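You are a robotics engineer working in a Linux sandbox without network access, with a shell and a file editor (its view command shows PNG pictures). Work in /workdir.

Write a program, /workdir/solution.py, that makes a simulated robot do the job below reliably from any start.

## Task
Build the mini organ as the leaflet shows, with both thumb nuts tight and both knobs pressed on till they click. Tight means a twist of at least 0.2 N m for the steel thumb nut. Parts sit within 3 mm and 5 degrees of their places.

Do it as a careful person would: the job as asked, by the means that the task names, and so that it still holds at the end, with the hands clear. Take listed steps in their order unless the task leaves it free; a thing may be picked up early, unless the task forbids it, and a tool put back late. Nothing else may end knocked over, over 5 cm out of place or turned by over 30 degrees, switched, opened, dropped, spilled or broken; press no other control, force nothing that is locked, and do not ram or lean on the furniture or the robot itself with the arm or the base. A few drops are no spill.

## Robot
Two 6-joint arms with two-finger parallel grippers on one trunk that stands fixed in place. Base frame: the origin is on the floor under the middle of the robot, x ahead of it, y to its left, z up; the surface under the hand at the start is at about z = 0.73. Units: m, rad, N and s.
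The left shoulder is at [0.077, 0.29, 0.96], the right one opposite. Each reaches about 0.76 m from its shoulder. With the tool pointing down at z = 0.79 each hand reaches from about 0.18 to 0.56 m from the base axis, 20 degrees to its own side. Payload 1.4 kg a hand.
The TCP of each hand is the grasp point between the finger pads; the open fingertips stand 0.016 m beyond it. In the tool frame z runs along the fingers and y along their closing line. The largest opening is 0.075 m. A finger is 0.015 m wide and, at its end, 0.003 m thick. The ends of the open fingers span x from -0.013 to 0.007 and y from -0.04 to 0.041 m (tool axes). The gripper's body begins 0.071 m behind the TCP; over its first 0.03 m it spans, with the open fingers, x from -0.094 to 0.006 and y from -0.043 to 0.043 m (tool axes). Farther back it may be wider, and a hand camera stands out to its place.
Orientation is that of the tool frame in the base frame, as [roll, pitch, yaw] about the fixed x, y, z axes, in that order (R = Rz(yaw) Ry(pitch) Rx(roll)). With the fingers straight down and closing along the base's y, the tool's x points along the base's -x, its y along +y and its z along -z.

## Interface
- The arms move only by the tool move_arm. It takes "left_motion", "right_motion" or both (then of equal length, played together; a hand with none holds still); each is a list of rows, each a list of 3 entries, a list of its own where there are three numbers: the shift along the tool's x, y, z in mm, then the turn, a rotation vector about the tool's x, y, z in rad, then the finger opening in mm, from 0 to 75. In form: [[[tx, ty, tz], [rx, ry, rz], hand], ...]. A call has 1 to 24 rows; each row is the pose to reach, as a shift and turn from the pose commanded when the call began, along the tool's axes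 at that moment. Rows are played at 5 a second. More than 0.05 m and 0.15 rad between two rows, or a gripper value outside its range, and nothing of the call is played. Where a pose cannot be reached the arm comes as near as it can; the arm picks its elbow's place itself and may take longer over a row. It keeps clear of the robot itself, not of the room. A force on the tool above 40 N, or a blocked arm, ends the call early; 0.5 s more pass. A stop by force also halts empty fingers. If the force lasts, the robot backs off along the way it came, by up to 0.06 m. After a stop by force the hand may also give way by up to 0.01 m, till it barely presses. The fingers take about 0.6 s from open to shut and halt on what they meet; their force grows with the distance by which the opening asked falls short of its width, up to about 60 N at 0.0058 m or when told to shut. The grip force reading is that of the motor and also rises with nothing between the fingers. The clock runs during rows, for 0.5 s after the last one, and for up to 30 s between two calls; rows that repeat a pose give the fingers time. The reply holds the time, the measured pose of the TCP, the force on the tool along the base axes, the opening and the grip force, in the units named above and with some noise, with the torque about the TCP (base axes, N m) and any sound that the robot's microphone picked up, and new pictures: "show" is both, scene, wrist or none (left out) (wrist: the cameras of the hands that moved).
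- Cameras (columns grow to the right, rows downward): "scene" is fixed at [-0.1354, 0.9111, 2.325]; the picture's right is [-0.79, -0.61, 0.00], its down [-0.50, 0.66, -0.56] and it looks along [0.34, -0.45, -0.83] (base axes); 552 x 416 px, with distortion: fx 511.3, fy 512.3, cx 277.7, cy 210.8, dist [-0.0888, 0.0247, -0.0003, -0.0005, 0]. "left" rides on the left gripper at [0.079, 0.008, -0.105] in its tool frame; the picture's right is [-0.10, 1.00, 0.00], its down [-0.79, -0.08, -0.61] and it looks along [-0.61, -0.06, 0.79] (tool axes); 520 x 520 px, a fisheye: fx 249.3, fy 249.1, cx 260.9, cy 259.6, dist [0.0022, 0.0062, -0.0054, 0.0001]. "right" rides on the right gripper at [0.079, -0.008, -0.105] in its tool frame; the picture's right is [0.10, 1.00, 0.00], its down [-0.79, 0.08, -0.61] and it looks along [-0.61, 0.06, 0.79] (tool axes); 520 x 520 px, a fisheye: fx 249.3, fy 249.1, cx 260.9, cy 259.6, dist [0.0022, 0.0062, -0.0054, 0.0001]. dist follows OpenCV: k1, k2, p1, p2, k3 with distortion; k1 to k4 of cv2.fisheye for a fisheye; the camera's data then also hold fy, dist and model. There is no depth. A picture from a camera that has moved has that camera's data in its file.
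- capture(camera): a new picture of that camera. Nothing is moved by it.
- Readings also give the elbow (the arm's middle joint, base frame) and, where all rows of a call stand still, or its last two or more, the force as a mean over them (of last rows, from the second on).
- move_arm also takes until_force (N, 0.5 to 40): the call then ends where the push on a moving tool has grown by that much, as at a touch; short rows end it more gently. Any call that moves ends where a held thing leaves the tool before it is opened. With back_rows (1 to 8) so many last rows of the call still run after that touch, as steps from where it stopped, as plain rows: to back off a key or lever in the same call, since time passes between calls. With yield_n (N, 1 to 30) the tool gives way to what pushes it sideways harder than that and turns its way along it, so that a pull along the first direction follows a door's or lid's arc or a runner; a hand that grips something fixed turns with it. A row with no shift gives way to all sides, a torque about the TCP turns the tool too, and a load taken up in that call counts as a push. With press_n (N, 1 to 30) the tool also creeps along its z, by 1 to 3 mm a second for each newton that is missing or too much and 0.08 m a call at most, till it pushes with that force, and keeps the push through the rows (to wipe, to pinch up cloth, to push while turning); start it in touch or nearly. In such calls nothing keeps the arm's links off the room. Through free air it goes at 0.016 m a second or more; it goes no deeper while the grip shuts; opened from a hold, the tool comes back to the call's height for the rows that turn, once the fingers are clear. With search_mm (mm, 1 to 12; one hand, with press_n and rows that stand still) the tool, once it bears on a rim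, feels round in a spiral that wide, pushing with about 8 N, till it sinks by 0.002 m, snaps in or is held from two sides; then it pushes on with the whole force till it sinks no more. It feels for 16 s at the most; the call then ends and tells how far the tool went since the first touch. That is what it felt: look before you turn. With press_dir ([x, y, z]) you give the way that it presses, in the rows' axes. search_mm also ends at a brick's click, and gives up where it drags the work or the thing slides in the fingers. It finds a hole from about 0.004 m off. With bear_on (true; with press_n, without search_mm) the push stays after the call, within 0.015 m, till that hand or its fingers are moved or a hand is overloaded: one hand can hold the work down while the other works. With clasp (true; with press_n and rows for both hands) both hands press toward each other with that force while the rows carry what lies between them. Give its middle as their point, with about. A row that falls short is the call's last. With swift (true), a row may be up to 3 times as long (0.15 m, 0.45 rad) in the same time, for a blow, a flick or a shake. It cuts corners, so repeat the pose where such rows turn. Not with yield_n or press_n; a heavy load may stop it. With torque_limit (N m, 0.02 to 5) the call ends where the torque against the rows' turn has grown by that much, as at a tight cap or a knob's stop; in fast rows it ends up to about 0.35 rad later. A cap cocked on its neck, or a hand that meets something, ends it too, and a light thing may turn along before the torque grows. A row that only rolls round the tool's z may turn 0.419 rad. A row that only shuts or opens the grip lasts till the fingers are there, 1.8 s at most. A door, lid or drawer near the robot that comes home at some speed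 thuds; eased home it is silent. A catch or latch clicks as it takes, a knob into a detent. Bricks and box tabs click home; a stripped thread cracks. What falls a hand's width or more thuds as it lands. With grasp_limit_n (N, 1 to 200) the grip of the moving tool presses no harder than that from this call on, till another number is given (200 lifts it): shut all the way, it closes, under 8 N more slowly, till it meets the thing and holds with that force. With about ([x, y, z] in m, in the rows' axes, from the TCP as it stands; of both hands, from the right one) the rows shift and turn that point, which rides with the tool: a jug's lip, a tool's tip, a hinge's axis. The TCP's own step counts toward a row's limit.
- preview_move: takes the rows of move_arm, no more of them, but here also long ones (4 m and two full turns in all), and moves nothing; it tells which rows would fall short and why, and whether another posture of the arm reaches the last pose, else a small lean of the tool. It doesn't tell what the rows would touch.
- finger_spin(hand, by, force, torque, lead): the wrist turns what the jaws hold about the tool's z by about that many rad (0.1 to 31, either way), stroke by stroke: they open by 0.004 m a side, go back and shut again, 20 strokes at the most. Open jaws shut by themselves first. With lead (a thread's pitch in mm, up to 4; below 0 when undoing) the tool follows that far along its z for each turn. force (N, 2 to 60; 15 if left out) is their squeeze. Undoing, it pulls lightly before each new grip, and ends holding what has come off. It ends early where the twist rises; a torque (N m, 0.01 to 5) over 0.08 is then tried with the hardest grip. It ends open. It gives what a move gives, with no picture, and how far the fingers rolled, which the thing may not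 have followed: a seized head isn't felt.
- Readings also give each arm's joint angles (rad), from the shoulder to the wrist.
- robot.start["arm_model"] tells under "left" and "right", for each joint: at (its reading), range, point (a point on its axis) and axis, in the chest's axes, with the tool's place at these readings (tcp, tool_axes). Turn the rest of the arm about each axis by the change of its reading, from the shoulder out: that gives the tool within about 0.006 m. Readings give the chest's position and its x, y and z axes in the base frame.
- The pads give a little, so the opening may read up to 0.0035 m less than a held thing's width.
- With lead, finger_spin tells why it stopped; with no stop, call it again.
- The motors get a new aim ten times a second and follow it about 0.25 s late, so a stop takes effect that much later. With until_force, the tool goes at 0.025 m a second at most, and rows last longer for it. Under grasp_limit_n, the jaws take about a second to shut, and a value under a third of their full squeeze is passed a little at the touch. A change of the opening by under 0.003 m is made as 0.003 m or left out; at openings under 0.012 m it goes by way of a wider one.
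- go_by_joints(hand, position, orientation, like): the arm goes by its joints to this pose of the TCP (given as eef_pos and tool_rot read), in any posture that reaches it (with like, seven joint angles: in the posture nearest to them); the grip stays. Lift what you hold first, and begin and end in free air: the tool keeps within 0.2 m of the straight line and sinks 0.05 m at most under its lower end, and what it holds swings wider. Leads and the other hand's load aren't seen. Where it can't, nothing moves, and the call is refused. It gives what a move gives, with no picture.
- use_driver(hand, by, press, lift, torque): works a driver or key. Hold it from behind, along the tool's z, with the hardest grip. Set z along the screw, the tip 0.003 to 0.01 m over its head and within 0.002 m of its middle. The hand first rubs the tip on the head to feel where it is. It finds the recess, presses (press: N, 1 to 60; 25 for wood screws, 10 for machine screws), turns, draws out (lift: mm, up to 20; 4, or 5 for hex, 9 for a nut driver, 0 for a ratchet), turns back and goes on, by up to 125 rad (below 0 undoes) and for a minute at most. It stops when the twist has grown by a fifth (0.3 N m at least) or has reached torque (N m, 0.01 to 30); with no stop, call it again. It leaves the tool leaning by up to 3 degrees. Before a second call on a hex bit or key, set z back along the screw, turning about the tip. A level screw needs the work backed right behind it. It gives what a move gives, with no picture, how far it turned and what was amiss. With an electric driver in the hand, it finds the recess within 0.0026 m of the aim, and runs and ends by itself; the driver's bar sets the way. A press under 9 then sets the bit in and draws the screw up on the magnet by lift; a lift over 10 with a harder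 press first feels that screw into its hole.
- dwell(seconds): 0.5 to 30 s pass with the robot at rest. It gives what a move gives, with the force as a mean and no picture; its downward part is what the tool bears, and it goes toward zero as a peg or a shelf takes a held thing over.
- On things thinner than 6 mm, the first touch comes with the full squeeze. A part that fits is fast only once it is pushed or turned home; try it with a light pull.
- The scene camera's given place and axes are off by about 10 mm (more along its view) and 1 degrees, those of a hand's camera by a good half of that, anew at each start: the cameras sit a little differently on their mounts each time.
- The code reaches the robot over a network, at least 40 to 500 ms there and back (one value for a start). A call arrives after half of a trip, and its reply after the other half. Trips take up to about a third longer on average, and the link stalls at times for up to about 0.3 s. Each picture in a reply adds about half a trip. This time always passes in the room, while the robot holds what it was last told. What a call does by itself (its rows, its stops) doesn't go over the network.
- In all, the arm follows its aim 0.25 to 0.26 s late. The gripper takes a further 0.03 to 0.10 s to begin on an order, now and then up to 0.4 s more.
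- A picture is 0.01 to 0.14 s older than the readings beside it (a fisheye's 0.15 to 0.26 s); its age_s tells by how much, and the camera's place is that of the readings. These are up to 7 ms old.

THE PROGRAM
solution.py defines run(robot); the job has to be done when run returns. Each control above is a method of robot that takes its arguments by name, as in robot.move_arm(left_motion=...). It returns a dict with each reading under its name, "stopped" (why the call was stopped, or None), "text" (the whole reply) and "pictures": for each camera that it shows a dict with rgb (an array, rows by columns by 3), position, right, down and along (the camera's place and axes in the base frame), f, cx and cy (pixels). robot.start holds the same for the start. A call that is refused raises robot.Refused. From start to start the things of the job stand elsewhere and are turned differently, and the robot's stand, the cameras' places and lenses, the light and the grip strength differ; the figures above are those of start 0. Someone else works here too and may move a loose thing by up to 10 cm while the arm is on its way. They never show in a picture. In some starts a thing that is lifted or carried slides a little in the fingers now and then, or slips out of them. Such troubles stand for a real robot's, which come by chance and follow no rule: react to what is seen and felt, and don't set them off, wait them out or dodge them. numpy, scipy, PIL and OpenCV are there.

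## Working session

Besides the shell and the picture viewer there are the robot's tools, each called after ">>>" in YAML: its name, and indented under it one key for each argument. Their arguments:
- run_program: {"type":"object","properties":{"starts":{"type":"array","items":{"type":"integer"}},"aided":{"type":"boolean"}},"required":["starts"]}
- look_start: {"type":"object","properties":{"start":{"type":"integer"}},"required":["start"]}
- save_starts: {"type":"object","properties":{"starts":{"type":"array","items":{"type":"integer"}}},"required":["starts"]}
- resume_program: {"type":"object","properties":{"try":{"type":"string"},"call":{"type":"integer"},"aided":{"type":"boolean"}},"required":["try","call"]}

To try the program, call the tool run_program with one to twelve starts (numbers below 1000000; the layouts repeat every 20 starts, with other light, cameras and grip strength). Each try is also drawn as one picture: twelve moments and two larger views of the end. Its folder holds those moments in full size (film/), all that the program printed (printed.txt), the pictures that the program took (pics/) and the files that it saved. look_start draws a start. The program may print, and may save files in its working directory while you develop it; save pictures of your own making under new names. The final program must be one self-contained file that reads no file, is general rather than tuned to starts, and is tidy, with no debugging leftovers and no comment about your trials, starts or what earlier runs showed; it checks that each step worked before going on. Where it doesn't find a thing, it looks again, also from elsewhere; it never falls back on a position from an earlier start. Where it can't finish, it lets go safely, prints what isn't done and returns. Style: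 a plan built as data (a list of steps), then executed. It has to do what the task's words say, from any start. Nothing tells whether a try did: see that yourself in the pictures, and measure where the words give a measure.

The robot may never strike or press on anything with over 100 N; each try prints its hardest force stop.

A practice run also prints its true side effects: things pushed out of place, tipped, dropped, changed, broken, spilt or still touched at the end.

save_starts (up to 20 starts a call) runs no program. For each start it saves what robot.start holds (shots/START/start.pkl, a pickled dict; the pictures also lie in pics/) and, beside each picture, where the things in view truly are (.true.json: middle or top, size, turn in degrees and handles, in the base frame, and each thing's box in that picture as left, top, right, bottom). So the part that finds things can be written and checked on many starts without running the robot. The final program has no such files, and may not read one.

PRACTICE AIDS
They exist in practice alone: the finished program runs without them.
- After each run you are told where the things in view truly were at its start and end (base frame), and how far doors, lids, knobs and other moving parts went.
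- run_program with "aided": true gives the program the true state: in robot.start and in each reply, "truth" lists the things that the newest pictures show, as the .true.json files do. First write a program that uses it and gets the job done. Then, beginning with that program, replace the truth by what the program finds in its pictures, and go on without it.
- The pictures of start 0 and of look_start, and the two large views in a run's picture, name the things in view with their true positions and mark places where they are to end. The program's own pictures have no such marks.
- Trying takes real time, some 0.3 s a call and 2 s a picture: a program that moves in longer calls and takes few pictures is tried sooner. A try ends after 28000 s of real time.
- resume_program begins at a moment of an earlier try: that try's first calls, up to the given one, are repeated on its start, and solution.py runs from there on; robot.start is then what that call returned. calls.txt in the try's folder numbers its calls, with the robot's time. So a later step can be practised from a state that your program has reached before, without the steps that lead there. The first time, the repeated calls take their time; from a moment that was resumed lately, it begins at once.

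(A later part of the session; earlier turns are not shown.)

View /workdir/dev/v/a.png

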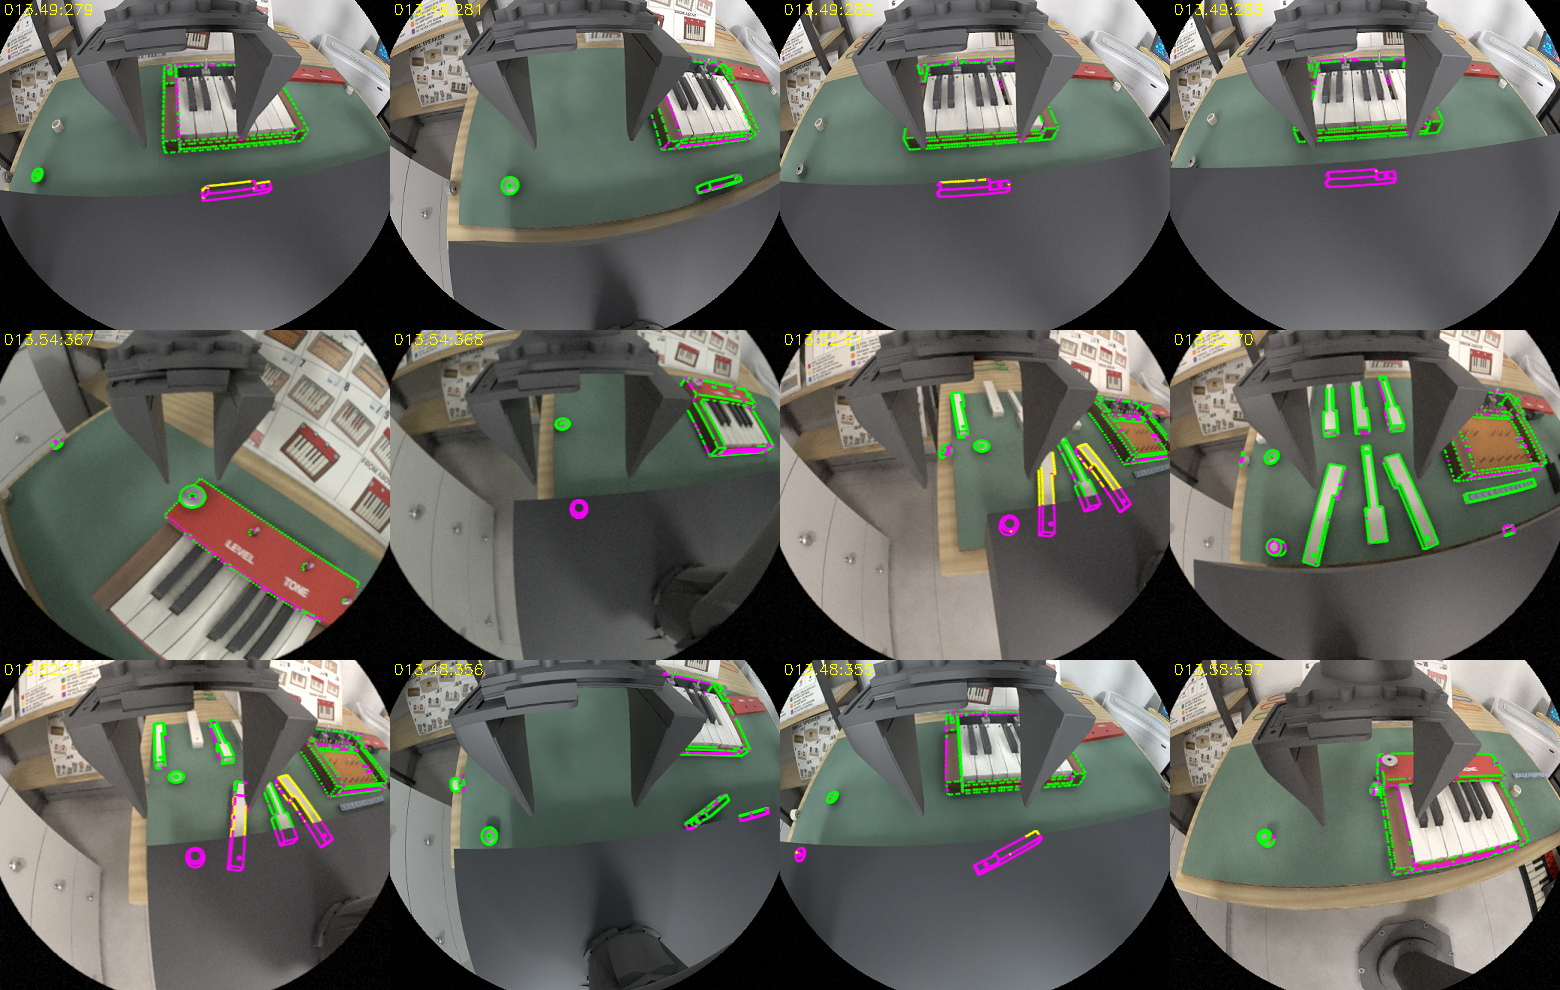

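```bash
cd /workdir; wc -l src/*; cat /tmp/picks.log; ls -la dev/picks 2>/dev/null; ps aux | grep python | head; cat src/00_head* src/10_geometry* src/20_things*
```

```text
    15 src/00_head.py
   208 src/10_geometry.py
   148 src/20_things.py
   274 src/30_view.py
   215 src/40_belief.py
   351 src/50_scene.py
   181 src/60_motion.py
   282 src/70_grasps.py
    99 src/80_worker.py
   138 src/85_handling.py
   260 src/88_building.py
    46 src/90_plan.py
  2217 total
013.57 21 443 446 
total 152688
drwxr-xr-x 2 agent agent      4096 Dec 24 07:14 .
drwxr-xr-x 5 agent agent      4096 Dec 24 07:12 ..
-rw-r--r-- 1 agent agent 156344115 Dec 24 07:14 013.57.pkl
agent     6877  0.0  0.0   4320  2668 ?        S    07:14   0:00 grep python
"""Builds the mini organ with two arms, guided by the cameras on the hands.

All lengths are millimetres and all angles radians. The frame of the case, which every fitted part
shares, has x away from the player, y to the left and z up.
"""
import itertools
from collections import Counter, namedtuple
from functools import lru_cache

import cv2
import numpy as np
from scipy.linalg import block_diag
from scipy.spatial import ConvexHull
from scipy.spatial.transform import Rotation

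# ---------------------------------------------------------------- poses (4 x 4 matrices, millimetres)

DEG = np.pi / 180
UP = np.array([0., 0., 1.])


def rot(vector):
    return cv2.Rodrigues(np.array(vector, float))[0]


def rotvec(matrix):
    return Rotation.from_matrix(matrix[:3, :3]).as_rotvec()


def pose(place=(0, 0, 0), axes=None):
    out = np.eye(4)
    out[:3, 3] = place
    if axes is not None:
        out[:3, :3] = axes[:3, :3]
    return out


def shift(x=0., y=0., z=0.):
    return pose((x, y, z))


def turn(x=0., y=0., z=0.):
    return pose(axes=rot((x, y, z)))


def inverse(frame):
    return pose(-frame[:3, :3].T @ frame[:3, 3], frame[:3, :3].T)


def apply(frame, points):
    return np.asarray(points, float) @ frame[:3, :3].T + frame[:3, 3]


def nudged(frame, step):
    """The frame after a shift and turn (six numbers) along its own axes."""
    return frame @ pose(step[:3], rot(step[3:]))


def offset(frame, other):
    """The shift and turn, along the frame's own axes, that lead to the other frame."""
    between = inverse(frame) @ other
    return np.r_[between[:3, 3], rotvec(between)]


def blend(frame, other, share):
    return nudged(frame, offset(frame, other) * share)


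def unit(vectors):
    vectors = np.asarray(vectors, float)
    return vectors / (np.linalg.norm(vectors, axis=-1, keepdims=True) + 1e-12)


def length(vector):
    return float(np.linalg.norm(vector))


def wrapped(angle):
    return (angle + np.pi) % (2 * np.pi) - np.pi


def steps_between(start, end, longest):
    return np.linspace(start, end, 2 + int(abs(end - start) / longest))[1:]


def heading(frame):
    return float(np.arctan2(frame[1, 0], frame[0, 0]))


def lean(frame):
    return float(np.arccos(np.clip(frame[2, 2], -1, 1)))


def flat(x, y, z, yaw):
    return shift(x, y, z) @ turn(z=yaw)


def pointing(yaw, pitch):
    """The tool's axes with its fingers down, leaning forward by the pitch, and its camera looking along the yaw."""
    return turn(z=yaw) @ turn(y=np.pi - pitch)


def carrier(frame):
    """The 6 x 6 matrix that takes a small shift and turn from the frame's axes to the outer ones."""
    axes = frame[:3, :3]
    return np.block([[axes, np.cross(frame[:3, 3], axes.T).T], [np.zeros((3, 3)), axes]])


def spread(shifts, turns):
    """Standard deviations of a pose, given in millimetres and degrees."""
    return np.r_[np.broadcast_to(shifts, 3), np.broadcast_to(turns, 3) * DEG]


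# ---------------------------------------------------------------- shapes

class Solid:
    """A convex piece of a thing: its planes, and its edges with the normals on both sides."""

    def __init__(self, corners, paint, traced=True):
        self.corners = np.array(corners, float)
        self.paint, self.traced = paint, traced
        hull = ConvexHull(self.corners)
        self.planes = np.unique(np.round(hull.equations, 5), axis=0)
        self.edges = []
        for i, others in enumerate(hull.neighbors):
            for j in others[others > i]:
                first, second = hull.equations[i, :3], hull.equations[j, :3]
                if first @ second < 0.9999:
                    ends = sorted(set(hull.simplices[i]) & set(hull.simplices[j]))
                    self.edges.append((*self.corners[ends], first, second))

    def moved(self, frame):
        return Solid(apply(frame, self.corners), self.paint, self.traced)

    def distance(self, points):
        """How far the points lie outside, at least; below zero inside."""
        return (self.planes[:, :3] @ points.T + self.planes[:, 3:]).max(0)

    def entry(self, eye, points, swell):
        """The share of the way from the eye to each point at which the swollen solid is met."""
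        at_eye = self.planes[:, :3] @ eye + self.planes[:, 3] - swell
        rate = self.planes[:, :3] @ (points - eye).T + 1e-12
        share = -at_eye[:, None] / rate
        enter = np.where(rate < 0, share, 0).max(0)
        leave = np.where(rate > 0, share, np.inf).min(0)
        return np.where(enter < leave, enter, np.inf)

    def edge_samples(self, spacing):
        """Rows of a point on an edge, the edge's direction and the two normals."""
        start, end, first, second = np.array(self.edges).transpose(1, 0, 2)
        counts = np.round(np.linalg.norm(end - start, axis=1) / spacing).clip(1).astype(int)
        edge = np.repeat(np.arange(len(counts)), counts)
        share = np.concatenate([(np.arange(count) + 0.5) / count for count in counts])[:, None]
        return np.c_[start[edge] + share * (end - start)[edge], unit(end - start)[edge], first[edge], second[edge]]


def box(xs, ys, zs, paint, traced=True):
    return Solid(list(itertools.product(xs, ys, zs)), paint, traced)


def post(x, y, rings, paint, sides=20, traced=True):
    """An upright round solid, given by rings of (height, radius)."""
    angles = np.arange(sides) * 2 * np.pi / sides
    wider = 1 + (np.pi / sides) ** 2 / 3
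    return Solid([(x + wider * r * np.cos(a), y + wider * r * np.sin(a), z)
                  for z, r in rings for a in angles], paint, traced)


def hole(x, y, z, radius):
    """The mouth of a hole in a top face or, at height zero, in the underside."""
    outward = 1 if z else -1
    return post(x, y, [(z - 0.4 * outward, radius), (z + 0.01 * outward, radius)], 'hole', 8)


class Shape:
    """A thing made of convex solids, with sample points along its edges."""

    def __init__(self, solids, spacing=3.):
        self.solids = solids
        self.corners = np.vstack([solid.corners for solid in solids])
        self.low, self.high = self.corners.min(0), self.corners.max(0)
        self.middle, self.radius = (self.low + self.high) / 2, length(self.high - self.low) / 2
        self.bounds = box(*zip(self.low, self.high), None)
        self.paints = np.array([solid.paint for solid in solids] + ['air'], object)
        samples = [self.creases(solid, solid.edge_samples(spacing)) for solid in solids]
        self.owner = np.repeat(np.arange(len(solids)), [len(rows) for rows in samples])
        self.points, self.along, self.first, self.second = np.split(np.vstack(samples), 4, axis=1)
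        self.traced = np.array([solid.traced for solid in solids])[self.owner]
        self.sharp = (self.first * self.second).sum(1) < 0.75

    def creases(self, solid, rows):
        """The rows without those where another solid of the same paint carries a face on beyond the edge."""
        for other in self.solids:
            if other is not solid and other.paint == solid.paint:
                for side in (0.2, -0.2):
                    rows = rows[other.distance(rows[:, :3] + side * unit(rows[:, 6:9] - rows[:, 9:])) > 0]
        return rows

    def distance(self, points):
        return np.min([solid.distance(points) for solid in self.solids], axis=0)

    def entries(self, eye, points, swell=0.):
        return np.array([solid.entry(eye, points, swell) for solid in self.solids])

    def hides(self, eye, points, swell):
        hidden = self.bounds.entry(eye, points, swell) < 1
        if hidden.any():
            hidden[hidden] = self.entries(eye, points[hidden], swell).min(0) < 1
        return hidden

    def paints_seen(self, eye, points):
        """The paint that each line of sight meets first, or 'air'."""
        entries = self.entries(eye, points)
        return self.paints[np.where(np.isfinite(entries.min(0)), entries.argmin(0), -1)]

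    def edges_seen(self, eye):
        """The numbers of the samples that show from the eye."""
        sight = eye - self.points
        one, two = (sight * self.first).sum(1) > 0, (sight * self.second).sum(1) > 0
        index = np.flatnonzero(self.traced & ((one != two) | (one & two & self.sharp)))
        return index[~self.hides(eye, self.points[index], -0.1)]


# ---------------------------------------------------------------- the things of the job

MAT_TOP, MAT_THICKNESS = 738., 8.
FINGER_TIP = 16.
KEY_PITCH = 23.5
WHITE_PLACES = [82.25 - KEY_PITCH * number for number in range(8)]
BLACK_PLACES = [70.5, 47., 0., -23.5, -47.]
STUD_X, STUD_Y = 61.2, 106.
SHAFT_X, SHAFT_Y = 72., 35.

# How far the tail of each white key is cut back on the left and on the right.
TAIL_CUTS = {'C/F key': (0, 5.7), 'D/G/A key': (5.7, 5.7), 'E/B key': (5.7, 0), 'high C key': (0, 0)}


def case_shape():
    across = (-94.5, 94.5)
    solids = [box((-92, 92), across, (4.5, 12), 'orange'), box((37, 51), across, (12, 20), 'felt'),
              box((-92, -86), across, (12, 24), 'red'), box((86, 92), across, (12, 42.6), None),
              box((-70, 70), (-90, 90), (0, 4.5), None, False)]
    for side in (1, -1):
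        cheek = (side * 94.5, side * 117.7)
        solids += [box((31, 92), cheek, (4.5, 42.8), 'brown'), box((-91.8, 31), cheek, (4.5, 34.5), 'brown'),
                   post(STUD_X, side * STUD_Y, [(42.8, 2.8), (62, 2.8)], None, 8),
                   post(SHAFT_X, side * 66, [(12, 5), (15, 5)], None, 8)]
        solids += [box((x - 1.5, x + 1.5), (side * 70.4, side * 94.5), (12, 15), None) for x in (-38.3, -19.7)]
    return Shape(solids, 4.)


def pin_rows():
    return [box((x - 1.7, x + 1.7), ys, (12, top), None) for x, ys, top in ((44, (-84, 84), 41), (-10, (-49, 72), 30), (-66, (-84, 84), 30))]


def white_key_shape(left, right):
    return Shape([box((-70, -25.2), (-11.15, 11.15), (0, 16), 'white'),
                  box((-25.2, 70), (right - 11.15, 11.15 - left), (0, 16), 'white'), hole(58.1, 0, 16, 2.05)])


def black_key_shape():
    cap = [(x, y, z) for x, z in ((-46.5, 16), (20.5, 16), (-41.1, 26.8), (20.5, 26.8)) for y in (5.1, -5.1)]
    return Shape([box((-46.5, 46.5), (-5.1, 5.1), (0, 16), 'black'), Solid(cap, 'black'), hole(34.7, 0, 16, 2)], 2.)


def board_shape():
    solids = [box((-11, 11), (-75, 75), (0, 1.3), 'green'), box((-6.8, 6.8), (-11.9, 11.9), (1.3, 14), 'black')]
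    for y in (SHAFT_Y, -SHAFT_Y):
        solids += [box((-8, 8), (y - 8, y + 8), (1.3, 23), None), post(0, y, [(23, 2.9), (49.5, 2.9)], None, 8)]
    return Shape(solids)


def cover_shape():
    holes = [hole(x, side * y, 12, radius) for x, y, radius in ((0, STUD_Y, 3.3), (11, SHAFT_Y, 4.1)) for side in (1, -1)]
    return Shape([box((-29.2, 29.3), (-117.8, 117.8), (0, 12), 'red')] + holes, 4.)


def nut_shape():
    """Only its top is traced, since its flanks mirror whatever lies around."""
    return Shape([post(0, 0, [(0, 6), (3, 6)], None, 8, False), post(0, 0, [(3, 12), (13.95, 12)], None, 16, False),
                  post(0, 0, [(13.95, 12.1), (14, 12.1)], 'grey', 32), hole(0, 0, 14, 3.05)])


def finger_solids(gap, tip):
    """Both fingers in the tool's frame, from levels of z, the range of x and the range of y beyond the gap."""
    levels = ((tip, 6.5, -5.6, -0.1, 2.65), (-12.5, 6, -28.4, 0.7, 7.4), (-53, 6.1, -66.4, 3.45, 23.8), (-62.3, 6.1, -66.4, 3.45, 23.8))
    return [Solid([(x, sign * (gap / 2 + y), level[0]) for level in pair for x in level[1:3] for y in level[3:]], 'finger')
            for sign in (1, -1) for pair in zip(levels, levels[1:])]


@lru_cache(maxsize=None)
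def finger_shape(gap, side):
    """What a hand's camera sees of that hand: the fingers and the rack that drives one of them."""
    return Shape(finger_solids(gap, 13) + [box((-30, 6.1), (side * (gap / 2 - 33.5), side * (gap / 2 + 24)), (-74, -63), None, False),
                                           box((-70, -22), (-46, 46), (-103, -63), None, False)], 2.)


@lru_cache(maxsize=None)
def gripper_shape(gap):
    """All of a hand that could run into something: fingers, body and camera."""
    return Shape(finger_solids(gap, FINGER_TIP) + [box((-95, 7), (-50, 50), (-150, -63), None),
                                                   box((58, 100), (-28, 28), (-128, -88), None)], 4.)


SHAPES = {
    'case': case_shape(),
    'board': board_shape(),
    'strip': Shape([box((-6.9, 6.9), (-92.5, 92.5), (0, 6), 'blue')]),
    **{kind: white_key_shape(*cuts) for kind, cuts in TAIL_CUTS.items()},
    'black key': black_key_shape(),
    'cover': cover_shape(),
    'nut': nut_shape(),
    'knob': Shape([post(0, 0, [(0, 10.75), (15.8, 10.75)], 'white', 32), post(0, 0, [(15.4, 7.7), (15.81, 7.7)], 'grey')]),
}
WHITE_KEYS = tuple(TAIL_CUTS)
KEYS = (*WHITE_KEYS, 'black key')
ROUND = ('nut', 'knob')


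def toppled_frame(part, down):
    """The pose of a part that lies on the side that faces one way, in a level frame under it."""
    corners, weight = SHAPES[part].corners, np.array([0, 0, 8.])
    planes = ConvexHull(corners).equations
    side = planes[np.argmin(planes[:, :3] @ down / (planes[:, :3] @ weight + planes[:, 3])), :3] if part in KEYS else down
    axes = turn(*unit(np.cross(UP, side)) * np.arccos(-side[2]))
    axes = turn(z=-heading(axes)) @ axes
    return shift(*-apply(axes, weight)[:2], -apply(axes, corners)[:, 2].min()) @ axes


def toppled_solids(part):
    """A part as it shows on its side: the underside is in sight, and the faces of round parts lie in shade."""
    if part == 'nut':
        crest = [(r * np.sin(angle), r * np.cos(angle)) for r in (12.2, 6.1) for angle in np.linspace(-1.1, 1.1, 7)]
        return [post(0, 0, [(0, 6), (3, 6)], None, 8, False), post(0, 0, [(3, 12), (14, 12)], None, 16, False), hole(0, 0, 0, 3), hole(0, 0, 14, 3),
                Solid([(x, y, z) for x, y in crest[:7] for z in (2.9, 14.1)], 'ribbed'), Solid([(x, y, z) for x, y in crest[7:] for z in (-0.1, 3)], 'ribbed')]
    if part == 'knob':
        return [post(0, 0, [(0.05, 10.75), (15.75, 10.75)], 'white', 32), post(0, 0, [(0, 10.6), (15.8, 10.6)], None, 16, False), hole(0, 0, 0, 3)]
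    return SHAPES[part].solids + [hole(x, 0, 0, 2) for x in ((58.1, -51.9) if part in WHITE_KEYS else (34.7, -19.3))]


# A part that lies on its side is a kind of thing of its own.
Toppled = namedtuple('Toppled', 'part frame')
TOPPLED = {f'{part} on its {name}': Toppled(part, toppled_frame(part, np.array([0, way, 0])))
           for parts, name, way in ((KEYS, 'left side', 1), (KEYS, 'right side', -1), (ROUND, 'side', -1)) for part in parts}
SHAPES.update({kind: Shape([solid.moved(frame) for solid in toppled_solids(part)], 1.5 if part in ROUND else 3.)
               for kind, (part, frame) in TOPPLED.items()})
PART_OF = {kind: TOPPLED[kind].part if kind in TOPPLED else kind for kind in SHAPES}
OBSTACLES = {**SHAPES, 'case': Shape(SHAPES['case'].solids + pin_rows(), 4.)}

PARTS = Counter({'board': 1, 'strip': 1, 'C/F key': 2, 'D/G/A key': 3, 'E/B key': 2, 'high C key': 1, 'black key': 5,
                 'cover': 1, 'nut': 2, 'knob': 2})

# How things are first noticed: the kinds that look alike, a paint, the heights at which it shows, the x and y
# ranges that it fills, how far outside of these the ground should show, and how much of it.
Patch = namedtuple('Patch', 'kinds paint heights xs ys margin ground')
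PATCHES = [
    Patch(('case',), 'orange', (12,), (-84, 35), (-92, 92), 35, 0),
    Patch(('cover',), 'red', (2, 12), (-28, 28), (-116, 116), 8, 0.4),
    Patch(WHITE_KEYS, 'pale', (5, 16), (-68, 68), (-4, 4), 13, 0.55),
    Patch(('strip',), 'blue', (6,), (-5, 5), (-90, 90), 9, 0.5),
    Patch(('board',), 'green', (1,), (-9, 9), (-73, 73), 7, 0.4),
    Patch(('black key',), 'black', (22,), (-44, 44), (-3, 3), 10, 0.5),
    Patch(('black key',), 'black', (8,), (-44, 44), (-9, 9), 10, 0.5),
    Patch(ROUND, 'pale', (12,), (-6, 6), (-6, 6), 12, 0.65),
]


def look_alikes(part):
    return next(patch.kinds for patch in PATCHES if part in patch.kinds)
```

```bash
cd /workdir; cat src/30_view* src/40_belief*
```

```text
# ---------------------------------------------------------------- pictures

# Each paint: the two ends of its range of tints (log of red and of blue over green, less the mat's), the
# width of that range, and its lowest and highest brightness (log, less that of the mat nearby).
PAINTS = {
    'mat': ((0, 0), (0.02, 0.01), 0.035, -0.4, 0.5),
    'table': ((0.27, -0.1), (0.38, -0.18), 0.035, -1., 1.),
    'seam': ((0.1, -0.03), (0.22, -0.08), 0.035, -1., 0.4),
    'brown': ((0.45, -0.04), (0.54, -0.17), 0.035, -1.5, 0.5),
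    'orange': ((0.6, -0.27), (0.65, -0.48), 0.045, -1.5, 0.7),
    'felt': ((0.6, 0.1), (0.75, 0.1), 0.06, -1.5, 0.5),
    'red': ((0.9, 0.08), (1.35, 0.03), 0.08, -1.5, 0.3),
    'green': ((-0.22, -0.15), (-0.6, -0.35), 0.05, -1., 0.5),
    'blue': ((0.1, 0.27), (0.14, 0.24), 0.035, -0.4, 1.),
    'white': ((0.19, 0.02), (0.26, 0.08), 0.035, 0., 1.5),
    'steel': ((0.2, 0.15), (0.23, 0.18), 0.035, 0., 1.5),
    'black': ((0.1, 0.07), (0.26, 0.18), 0.04, -2., -0.1),
}
PICTURE_RIM = 272


class Balance:
    """A camera's colour cast, as the tint of the mat in the picture that has shown most of it."""

    def __init__(self):
        self.tint, self.share = np.float32([-0.22, -0.15]), 0.01

    def correct(self, red, blue):
        tints, tint = np.c_[red[::4, ::4].ravel(), blue[::4, ::4].ravel()], self.tint
        for width in (0.12, 0.08, 0.05):
            near = np.linalg.norm(tints - tint, axis=1) < width
            tint = np.median(tints[near], axis=0) if near.any() else tint
        if near.mean() > self.share and tint[0] < -0.14:
            self.tint, self.share = tint, near.mean()
        return red - self.tint[0], blue - self.tint[1]


class View:
    """One picture of a hand's fisheye camera, with its edges and the chance of each paint at each pixel."""

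    def __init__(self, picture, balance):
        self.lens, self.balance = picture, balance
        rgb = picture['rgb'].astype(np.float32)
        self.grey = rgb.mean(2)
        smooth = cv2.GaussianBlur(2.5 * rgb - 1.5 * self.grey[..., None], (0, 0), 0.6)
        self.slopes = [cv2.Sobel(smooth, -1, *order, scale=1 / 8) for order in ((1, 0), (0, 1))]
        self.grain = float(np.median(np.linalg.norm(self.slopes[0][40:300:3, 100:420:3], axis=2)))
        self.chances = self.paint_chances(cv2.GaussianBlur(rgb, (0, 0), 1.) + 8)

    def paint_chances(self, rgb):
        red, green, blue = cv2.split(np.log(rgb))
        red, blue = self.balance.correct(red - green, blue - green)
        mat = (red ** 2 + blue ** 2 < 0.07 ** 2) & (rgb[..., 1] > 30)
        usual = np.median(green[mat][::7]) if mat.mean() > 0.015 else np.float32(4.3)
        sums = cv2.resize(np.dstack([mat * (green - usual), mat]), None, fx=1 / 8, fy=1 / 8, interpolation=cv2.INTER_AREA)
        sums = cv2.GaussianBlur(sums, (0, 0), 2.5)
        bright = green - usual - cv2.resize(sums[..., 0] / (sums[..., 1] + 0.02), green.shape[::-1])
        noise = (0.6 * self.grain / rgb[..., 1]) ** 2
        chances = {}
        for paint, ((red0, blue0), (red1, blue1), width, darkest, brightest) in PAINTS.items():
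            u, v, du, dv = red - red0, blue - blue0, red1 - red0, blue1 - blue0
            share = ((u * du + v * dv) / (du * du + dv * dv)).clip(0, 1)
            away = ((u - share * du) ** 2 + (v - share * dv) ** 2) / (width ** 2 + noise)
            away += ((bright - bright.clip(darkest, brightest)) / 0.2) ** 2
            chances[paint] = np.square(np.square(1 / (1 + away / 8)))
        total = sum(chances.values()) + 0.02
        chances = {paint: chance / total for paint, chance in chances.items()}
        chances['grey'] = chances['black'] + chances['steel'] + chances['white']
        chances['finger'] = chances['grey'] * (green < usual + 0.15)
        chances['black'] += chances['steel'] * (bright < 0.25) + chances['mat'] * (-2 * bright - 0.3).clip(0, 0.6)
        chances['felt'] += chances['red']
        chances['ribbed'] = chances['grey'] * (0.2 + 7 * self.ripple()).clip(0, 1)
        chances['pale'] = chances['white'] * (bright > 0.3) + chances['steel'] * (bright > -0.1)
        chances['white'] += chances['steel'] * (bright > 0.45)
        chances['ground'] = chances['mat'] + chances['seam'] + chances['table'] + chances['brown']
        chances['brown'] += (chances['orange'] + chances['table']) / 2
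        return chances

    def ripple(self):
        """How deep the fine stripes are at each pixel, where they fill an area."""
        grey, square = np.log(cv2.GaussianBlur(self.grey, (0, 0), 0.6) + 8), np.ones((5, 5), np.uint8)
        depth = cv2.morphologyEx(grey, cv2.MORPH_CLOSE, square) - cv2.morphologyEx(grey, cv2.MORPH_OPEN, square)
        return cv2.medianBlur(depth, 5)

    def project(self, points):
        """The pixels of points that are given in the camera's frame."""
        off_axis = np.hypot(points[..., 0], points[..., 1]) + 1e-9
        angle = np.arctan2(off_axis, points[..., 2]).clip(0, 1.6)
        scale = angle * np.polyval([*self.lens['dist'][::-1], 1], angle * angle) / off_axis
        return np.stack([self.lens['cx'] + self.lens['f'] * scale * points[..., 0],
                         self.lens['cy'] + self.lens['fy'] * scale * points[..., 1]], -1)

    def holds(self, pixels):
        inside = ((pixels > 4) & (pixels < np.array(self.grey.shape[::-1]) - 5)).all(-1)
        return inside & (np.linalg.norm(pixels - (self.lens['cx'], self.lens['cy']), axis=-1) < PICTURE_RIM)

    @staticmethod
    def read(image, pixels, method=cv2.INTER_LINEAR):
        """The image's values at a table of pixels."""
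        return cv2.remap(image, pixels.astype(np.float32), None, method)

    def edges_near(self, pixels, normals, reach):
        """For each search line, where edges cross it and how clear they are (0 to 1), at every half pixel."""
        steps = np.arange(-reach - 0.5, reach + 0.6, 0.5)
        lines = pixels[:, None] + normals[:, None] * steps[:, None]
        along_u, along_v = (self.read(slope, lines, cv2.INTER_CUBIC) for slope in self.slopes)
        u, v = normals.T[:, :, None, None].astype(np.float32)
        across = np.linalg.norm(along_u * u + along_v * v, axis=2)
        askew = np.linalg.norm(along_u * v - along_v * u, axis=2)[:, 1:-1]
        before, here, after = across[:, :-2], across[:, 1:-1], across[:, 2:]
        strength = (here - askew - self.grain).clip(0) * ((here > before) & (here >= after))
        clear = strength / (strength + 1 + self.grain) * np.sqrt(here / (here.max(1, keepdims=True) + 1e-6))
        places = steps[1:-1] + (0.25 * (before - after) / np.minimum(before - 2 * here + after, -1e-6)).clip(-0.5, 0.5)
        return places, clear


class Match:
    """A shape laid over a picture and moved till it fits. Poses are given in the camera's frame.

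    `doubt` is the covariance of the expected pose, and `covers` lists the shapes and poses that may hide it.
    """

    MOST_SAMPLES = 400

    def __init__(self, view, shape, expected, doubt, covers):
        self.view, self.shape, self.expected, self.doubt = view, shape, expected, doubt
        sight = unit(apply(expected, shape.middle))
        self.covers = [(other, inverse(frame)) for other, frame in covers
                       if length(np.cross(apply(frame, other.middle), sight)) < shape.radius + other.radius]
        self.pose, self.firmness = expected, np.linalg.inv(doubt)
        self.random = np.random.default_rng(0)
        self.edges = self.paint = self.clear = self.holes = 0.
        self.information = np.zeros((6, 6))
        self.pick_samples()

    @property
    def eye(self):
        return inverse(self.pose)[:3, 3]

    @property
    def step(self):
        return offset(self.expected, self.pose)

    @property
    def surprise(self):
        return float(np.sqrt(self.step @ self.firmness @ self.step))

    @property
    def score(self):
        return self.edges + 0.5 * self.paint + 0.5 * self.clear + 0.15 * self.holes

    @property
    def detail(self):
        """How good a view this is: near, steep and unhindered."""
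        return self.shown ** 2 * np.sqrt(abs(unit(self.eye)[2])) / max(length(self.eye), 170)

    @property
    def ends(self):
        """How well the worse end of a long shape was found."""
        across, place = abs(self.shape.along[self.index, 0]) < 0.5, self.shape.points[self.index, 0] / self.shape.high[0]
        return min(self.hits[end].sum() / (end.sum() + 1) for end in (across & (place > 0.8), across & (place < -0.8)))

    def in_sight(self, points):
        points = apply(self.pose, points)
        seen = self.view.holds(self.view.project(points))
        for shape, back in self.covers:
            seen[seen] = ~shape.hides(back[:3, 3], apply(back, points[seen]), 0.5)
        return seen

    def pick_samples(self):
        index = self.shape.edges_seen(self.eye)
        seen = self.in_sight(self.shape.points[index])
        self.shown, self.index = seen.mean(), index[seen]
        if len(self.index) > self.MOST_SAMPLES:
            self.index = self.index[np.linspace(0, len(self.index) - 1, self.MOST_SAMPLES).astype(int)]
        self.visible = len(self.index) >= 16 and self.shown > 0.12

    def motion(self, points):
        """The pixels of the points, and how these move with each of the six numbers of the pose."""
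        seen = apply(self.pose, points)
        pixels = self.view.project(seen)
        shifts = (self.view.project(seen[:, None] + 0.01 * self.pose[:3, :3].T) - pixels[:, None]).transpose(0, 2, 1) / 0.01
        return pixels, np.concatenate([shifts, np.cross(points[:, None], shifts)], axis=2)

    def search_lines(self):
        pixels, motion = self.motion(self.shape.points[self.index])
        along = unit(np.einsum('nij,nj->ni', motion[..., :3], self.shape.along[self.index]))
        normals = along[:, ::-1] * (-1, 1)
        return pixels, normals, np.einsum('ni,nij->nj', normals, motion)

    def probes(self, nearest, farthest):
        """Points so many pixels to both sides of the edges: (points, paint, whether it should show there)."""
        points = self.shape.points[self.index]
        sight = points - self.eye
        aside = unit(np.cross(sight, self.shape.along[self.index])) * np.linalg.norm(sight, axis=1)[:, None]
        aside *= self.random.uniform(nearest, farthest, (len(points), 1)) / self.view.lens['f']
        points = np.vstack([points + aside, points - aside])
        met = self.shape.paints_seen(self.eye, points)
        paints = np.where(met == 'air', np.tile(self.shape.paints[self.shape.owner[self.index]], 2), met)
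        keep = np.array([paint in self.view.chances for paint in paints]) & self.in_sight(points)
        return points[keep], paints[keep], met[keep] != 'air'

    def agreement(self, pixels, paints, inside):
        """How well each probe agrees with the picture, for a table of pixels with a column for each."""
        chance = np.zeros(pixels.shape[:2], np.float32)
        for paint in set(paints):
            chance[:, paints == paint] = self.view.read(self.view.chances[paint], pixels[:, paints == paint])
        return np.where(inside, chance, 1 - chance)

    def fit_paint(self, blur, share):
        """A random search for the pose at which the paints agree best."""
        points, paints, inside = self.probes(1, min(2 + blur, 8))
        if len(points) < 12:
            return
        few = self.random.permutation(len(points))[:150]
        pixels, motion = self.motion(points[few])
        start = self.step
        mean, doubt = np.zeros(6), self.doubt * 1.5 * share
        for _ in range(4 + int(np.log2(blur))):
            steps = self.random.multivariate_normal(mean, doubt, 250, method='cholesky')
            moved = pixels + (steps @ motion.reshape(-1, 6).T).reshape(len(steps), -1, 2)
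            score = self.agreement(moved, paints[few], inside[few]).mean(1)
            score -= 0.002 * ((start + steps) @ self.firmness * (start + steps)).sum(1)
            best = steps[np.argsort(score)[-20:]]
            mean, doubt = best[-8:].mean(0), 0.85 * np.cov(best.T) + 0.15 * doubt
        self.pose = nudged(self.pose, mean)
        self.pick_samples()

    def fit_edges(self, reach):
        """Moves the shape onto the edges that lie within so many pixels."""
        pixels, normals, motion = self.search_lines()
        places, clear = self.view.edges_near(pixels, normals, reach)
        rows, start, step = np.arange(len(pixels)), self.step, np.zeros(6)
        for width in reach * np.array([0.6, 0.45, 0.35, 0.3]):
            weights = clear / (1 + ((places - (motion @ step)[:, None]) / width) ** 2) ** 2
            best = weights.argmax(1)
            weighted = motion.T * weights[rows, best] * min(1, 40 / len(rows)) / (width / 2) ** 2
            self.information = weighted @ motion
            step = np.linalg.solve(self.information + self.firmness, weighted @ places[rows, best] - self.firmness @ start)
        self.hits = ((clear / 0.5).clip(0, 1) * np.exp(-(places - (motion @ step)[:, None]) ** 2 / 1.3)).max(1)
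        self.edges = float(self.hits.mean())
        self.pose = nudged(self.pose, step)

    def hole_darkness(self):
        """How plainly the holes are darker than their rims: a half if none is in sight, one for a single dark hole."""
        total = 0.5
        for solid in self.shape.solids:
            middle = solid.corners.mean(0)
            sight = unit(self.eye - middle)
            if (solid.paint == 'hole' and abs(sight[np.ptp(solid.corners, axis=0).argmin()]) > 0.2
                    and self.in_sight([middle])[0] and not self.shape.hides(self.eye, (middle + 3 * sight)[None], 0)[0]):
                points = np.vstack([middle, middle + 1.8 * (solid.corners - middle)])
                greys = self.view.read(self.view.grey, self.view.project(apply(self.pose, points))[None])[0]
                total += np.clip(4 - 4 * greys[0] / (np.median(greys[1:]) + 1), 0, 1) - 0.5
        return np.clip(total, 0, 1.5)

    def fit(self):
        if self.visible:
            motion = self.search_lines()[2]
            blur = float(np.sqrt(np.percentile((motion @ self.doubt * motion).sum(1), 90)))
            for share, least in ((1, 1.5), (0.6, 12), (0.4, 16)):
                if blur > least and self.visible:
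                    self.fit_paint(blur * share, share)
        if self.visible:
            for reach in (5, 3, 2, 2):
                self.fit_edges(reach)
            points, paints, inside = self.probes(1.5, 4)
            if inside.any():
                agreed = self.agreement(self.view.project(apply(self.pose, points))[None], paints, inside)[0]
                self.paint, self.clear = agreed[inside].mean(), agreed[~inside].sum() / max(1, (~inside).sum())
            self.holes = self.hole_darkness()
        return self


# ---------------------------------------------------------------- the arms' joints

class Chain:
    """The six joints of one arm: a yaw, three pitches, a sideways tilt and a roll."""

    USED = [0, 1, 3, 4, 5, 6]

    def __init__(self, start, name):
        model = start['arm_model'][name]
        chest = pose(np.array(start['chest position']) * 1000, Rotation.from_matrix(np.array(start['chest axes']).T).as_matrix())
        self.home = np.array(model['at'])[self.USED]
        self.limits = np.array(model['range'])[self.USED]
        self.points = apply(chest, np.array(model['point'])[self.USED] * 1000)
        self.axes = unit(np.array(model['axis'])[self.USED] @ chest[:3, :3].T)
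        self.tool = chest @ pose(np.array(model['tcp']) * 1000, Rotation.from_matrix(np.array(model['tool_axes']).T).as_matrix())
        self.centre = self.points[5] + self.axes[5] * ((self.points[4] - self.points[5]) @ self.axes[5])

    def forward(self, joints):
        """The tool's pose, and for each joint a point on its axis and the axis."""
        frame, points, axes = np.eye(4), [], []
        for point, axis, angle in zip(self.points, self.axes, joints - self.home):
            points.append(apply(frame, point))
            axes.append(frame[:3, :3] @ axis)
            turned = rot(axis * angle)
            frame = frame @ pose(point - turned @ point, turned)
        return frame @ self.tool, np.array(points), np.array(axes)

    def solve(self, tools):
        """The joint angles for a stack of tool poses, with the elbow up, or straight if they are too far."""
        def angle_about(axis, start, end):
            return np.arctan2(np.cross(start, end) @ axis, (start * end).sum(-1) - (start @ axis) * (end @ axis))

        def turned(axis, angles, vectors):
            return Rotation.from_rotvec(np.outer(angles, axis)).apply(vectors)

        moves = np.reshape(tools, (-1, 4, 4)) @ inverse(self.tool)
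        base, shoulder, elbow, wrist, centre = *self.points[:4], self.centre
        yaw, pitch, _, _, tilt, roll = self.axes
        centres = moves[:, :3, :3] @ centre + moves[:, :3, 3]
        swing = angle_about(yaw, centre - base, centres - base)
        rolls = turned(yaw, -swing, moves[:, :3, :3] @ roll)
        tilts = unit(np.cross(pitch, rolls)) * np.sign(np.cross(pitch, roll) @ tilt)
        bend = angle_about(pitch, tilt, tilts)
        span = turned(yaw, -swing, centres - base) + base - turned(pitch, bend, centre - wrist) - shoulder
        upper, lower = elbow - shoulder, wrist - elbow
        cosine = ((span * span).sum(1) - upper @ upper - lower @ lower) / (2 * length(upper) * length(lower))
        folded = angle_about(pitch, upper, lower)
        fold = np.sign(folded) * np.arccos(cosine.clip(-1, 1)) - folded
        lift = angle_about(pitch, upper + turned(pitch, fold, lower), span)
        sway = angle_about(tilt, roll, turned(pitch, -bend, rolls))
        twist = angle_about(roll, np.einsum('nji,nj->ni', moves[:, :3, :3], turned(yaw, swing, tilts)), tilt)
        return wrapped(self.home + np.c_[swing, lift, fold, bend - lift - fold, sway, twist])


# ---------------------------------------------------------------- what is known, and how well

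class Belief:
    """A Kalman filter over the errors of both arms and the poses of all things."""

    def __init__(self):
        self.doubt, self.members = np.zeros((0, 0)), []

    def enrol(self, member, deviations):
        member.slot = slice(len(self.doubt), len(self.doubt) + len(deviations))
        self.doubt = block_diag(self.doubt, np.diag(deviations ** 2))
        self.members.append(member)

    def dismiss(self, member):
        size = member.slot.stop - member.slot.start
        self.doubt = np.delete(np.delete(self.doubt, member.slot, 0), member.slot, 1)
        for later in self.members[self.members.index(member) + 1:]:
            later.slot = slice(later.slot.start - size, later.slot.stop - size)
        self.members.remove(member)

    def loosen(self, member, deviations, kept=1.):
        """Adds doubt to a member, and keeps only a share of what was known about it."""
        self.doubt[:, member.slot] *= kept
        self.doubt.T[:, member.slot] *= kept
        self.doubt[member.slot, member.slot] += np.diag(deviations ** 2)

    def widened(self, member, columns):
        matrix = np.zeros((6, len(self.doubt)))
        matrix[:, member.slot] = columns
        return matrix

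    def learn(self, link, match, noise):
        """Takes in a match; the link tells how its pose depends on all the errors."""
        doubt = link @ self.doubt @ link.T + noise
        firmness = np.linalg.inv(doubt)
        left = np.linalg.inv(firmness + match.information)
        gain = self.doubt @ link.T @ firmness
        self.update(gain @ left @ (match.firmness + match.information) @ match.step, gain @ (doubt - left) @ gain.T)

    def observe(self, link, surplus, deviations):
        """Takes in that some linked figures are greater than believed by a surplus."""
        gain = self.doubt @ link.T @ np.linalg.inv(link @ self.doubt @ link.T + np.diag(deviations ** 2))
        self.update(gain @ surplus, gain @ link @ self.doubt)

    def update(self, steps, relief):
        self.doubt = (self.doubt - relief + (self.doubt - relief).T) / 2
        for member in self.members:
            member.correct(steps[member.slot])


class Thing:
    """A thing of the job. Its pose is kept in the frame of what carries it: a hand, the case or nothing."""

    def __init__(self, belief, kind, frame, deviations):
        self.belief, self.kind, self.local, self.parent = belief, kind, frame, None
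        self.best_view, self.failed_grasps, self.seen_from = 0., [], []
        belief.enrol(self, deviations)

    @property
    def part(self):
        return PART_OF[self.kind]

    @property
    def shape(self):
        return SHAPES[self.kind]

    @property
    def sure(self):
        """Whether it has been seen from places well apart, which a mere likeness in the background would not be."""
        return length(np.ptp(self.seen_from, axis=0)) > 55

    @property
    def pose(self):
        return self.parent.pose @ self.local if self.parent else self.local

    def correct(self, step):
        self.local = nudged(self.local, step)

    def sway(self):
        """How its pose in the room depends on all the errors."""
        return self.belief.widened(self, carrier(self.pose)) + (self.parent.sway() if self.parent else 0)

    def pass_to(self, parent, local, deviations):
        self.parent, self.local = parent, local
        self.belief.loosen(self, deviations, 0.)


class Hand:
    """Where a hand and its camera truly are: the readings, corrected by what the pictures have taught."""

    BASE, ZERO, SAG, GEAR, LASH, PLAY, FLANGE, MOUNT = (slice(6 * n, 6 * n + 6) for n in range(8))
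    ERRORS = np.r_[spread((20, 2, 2), (0.1, 0.8, 0.35)), np.array([0.3, 0.6, 0.5, 2.6, 1.4, 2.1]) * DEG,
                   np.array([0.01, 0.3, 1.1, 0.9, 0.5, 0.2]) * DEG, np.full(6, 0.002), np.full(6, 0.1 * DEG),
                   np.full(6, 0.1 * DEG), spread((0.7, 0.7, 2), 0.4), spread((3.5, 3.5, 6.5), 0.5)]

    def __init__(self, belief, start, name):
        self.belief, self.name, self.side = belief, name, 1 if name == 'left' else -1
        self.chain, self.balance, self.finger_views = Chain(start, name), Balance(), 0
        self.errors = np.zeros(len(self.ERRORS))
        belief.enrol(self, self.ERRORS)
        self.joints, self.slack = self.chain.home, np.zeros(6)
        self.take_readings(start)
        belief.observe((carrier(inverse(self.pose)) @ self.sway())[:3], np.zeros(3), np.array([2., 4., 4.]))
        picture = start['pictures'][name]
        axes = Rotation.from_matrix(np.array([picture['right'], picture['down'], picture['along']]).T).as_matrix()
        self.given_mount = inverse(self.reading) @ pose(np.array(picture['position']) * 1000, axes)

    def take_readings(self, reply):
        axes = Rotation.from_euler('xyz', reply[self.name + '_tool_rot']).as_matrix()
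        self.reading = pose(np.array(reply[self.name + '_eef_pos']) * 1000, axes)
        self.gap = reply[self.name + '_finger_gap'] * 1000
        joints = np.array(reply[self.name + '_joint angles'])[Chain.USED]
        self.slack = (self.slack + (joints - self.joints) / (0.15 * DEG)).clip(-1, 1)
        kept = np.ones(len(self.errors))
        kept[self.PLAY] = np.exp(-length(joints - self.joints) / 0.3 - 0.05)
        self.errors *= kept
        self.belief.loosen(self, self.ERRORS * np.sqrt(1 - kept ** 2), kept)
        self.joints = joints
        self.correct(0)

    def bending(self, joints):
        """What each kind of joint error adds to the joint angles, for each unit of it."""
        tool, points, axes = self.chain.forward(joints)
        masses = np.vstack([points[2:4], apply(tool, (-44, 0, -110))])
        weights = np.array([[1, 1, 1], [0.4, 0.3, 0.5], [0, 0.4, 0.7], [0, 0, 2], [0, 0, 2], [0, 0, 2]])
        load = (np.cross(axes[:, None], masses - points[:, None])[..., 2] * weights).sum(1) / 300
        return np.array([np.ones(6), load, joints - self.chain.home, self.slack, np.ones(6)])

    def joint_errors(self, joints):
        return (self.bending(joints) * self.errors[self.ZERO.start:self.PLAY.stop].reshape(-1, 6)).sum(0)

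    def corrected(self, reading, joints):
        """The true pose of the tool for a reading."""
        bent = self.chain.forward(joints + self.joint_errors(joints))[0] @ inverse(self.chain.forward(joints)[0])
        return nudged(nudged(np.eye(4), self.errors[self.BASE]) @ bent @ reading, self.errors[self.FLANGE])

    def correct(self, step):
        self.errors += step
        self.pose = self.corrected(self.reading, self.joints)

    @property
    def mount(self):
        return nudged(self.given_mount, self.errors[self.MOUNT])

    @property
    def camera(self):
        return self.pose @ self.mount

    def sway(self):
        """How the tool's pose in the room depends on all the errors."""
        _, points, axes = self.chain.forward(self.joints)
        twists = np.c_[np.cross(points, axes), axes].T
        columns = [np.eye(6), *(twists * row for row in self.bending(self.joints)), carrier(self.pose), np.zeros((6, 6))]
        return self.belief.widened(self, np.hstack(columns))

    def camera_sway(self):
        columns = np.zeros((6, len(self.errors)))
        columns[:, self.MOUNT] = carrier(self.camera)
        return self.sway() + self.belief.widened(self, columns)
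```

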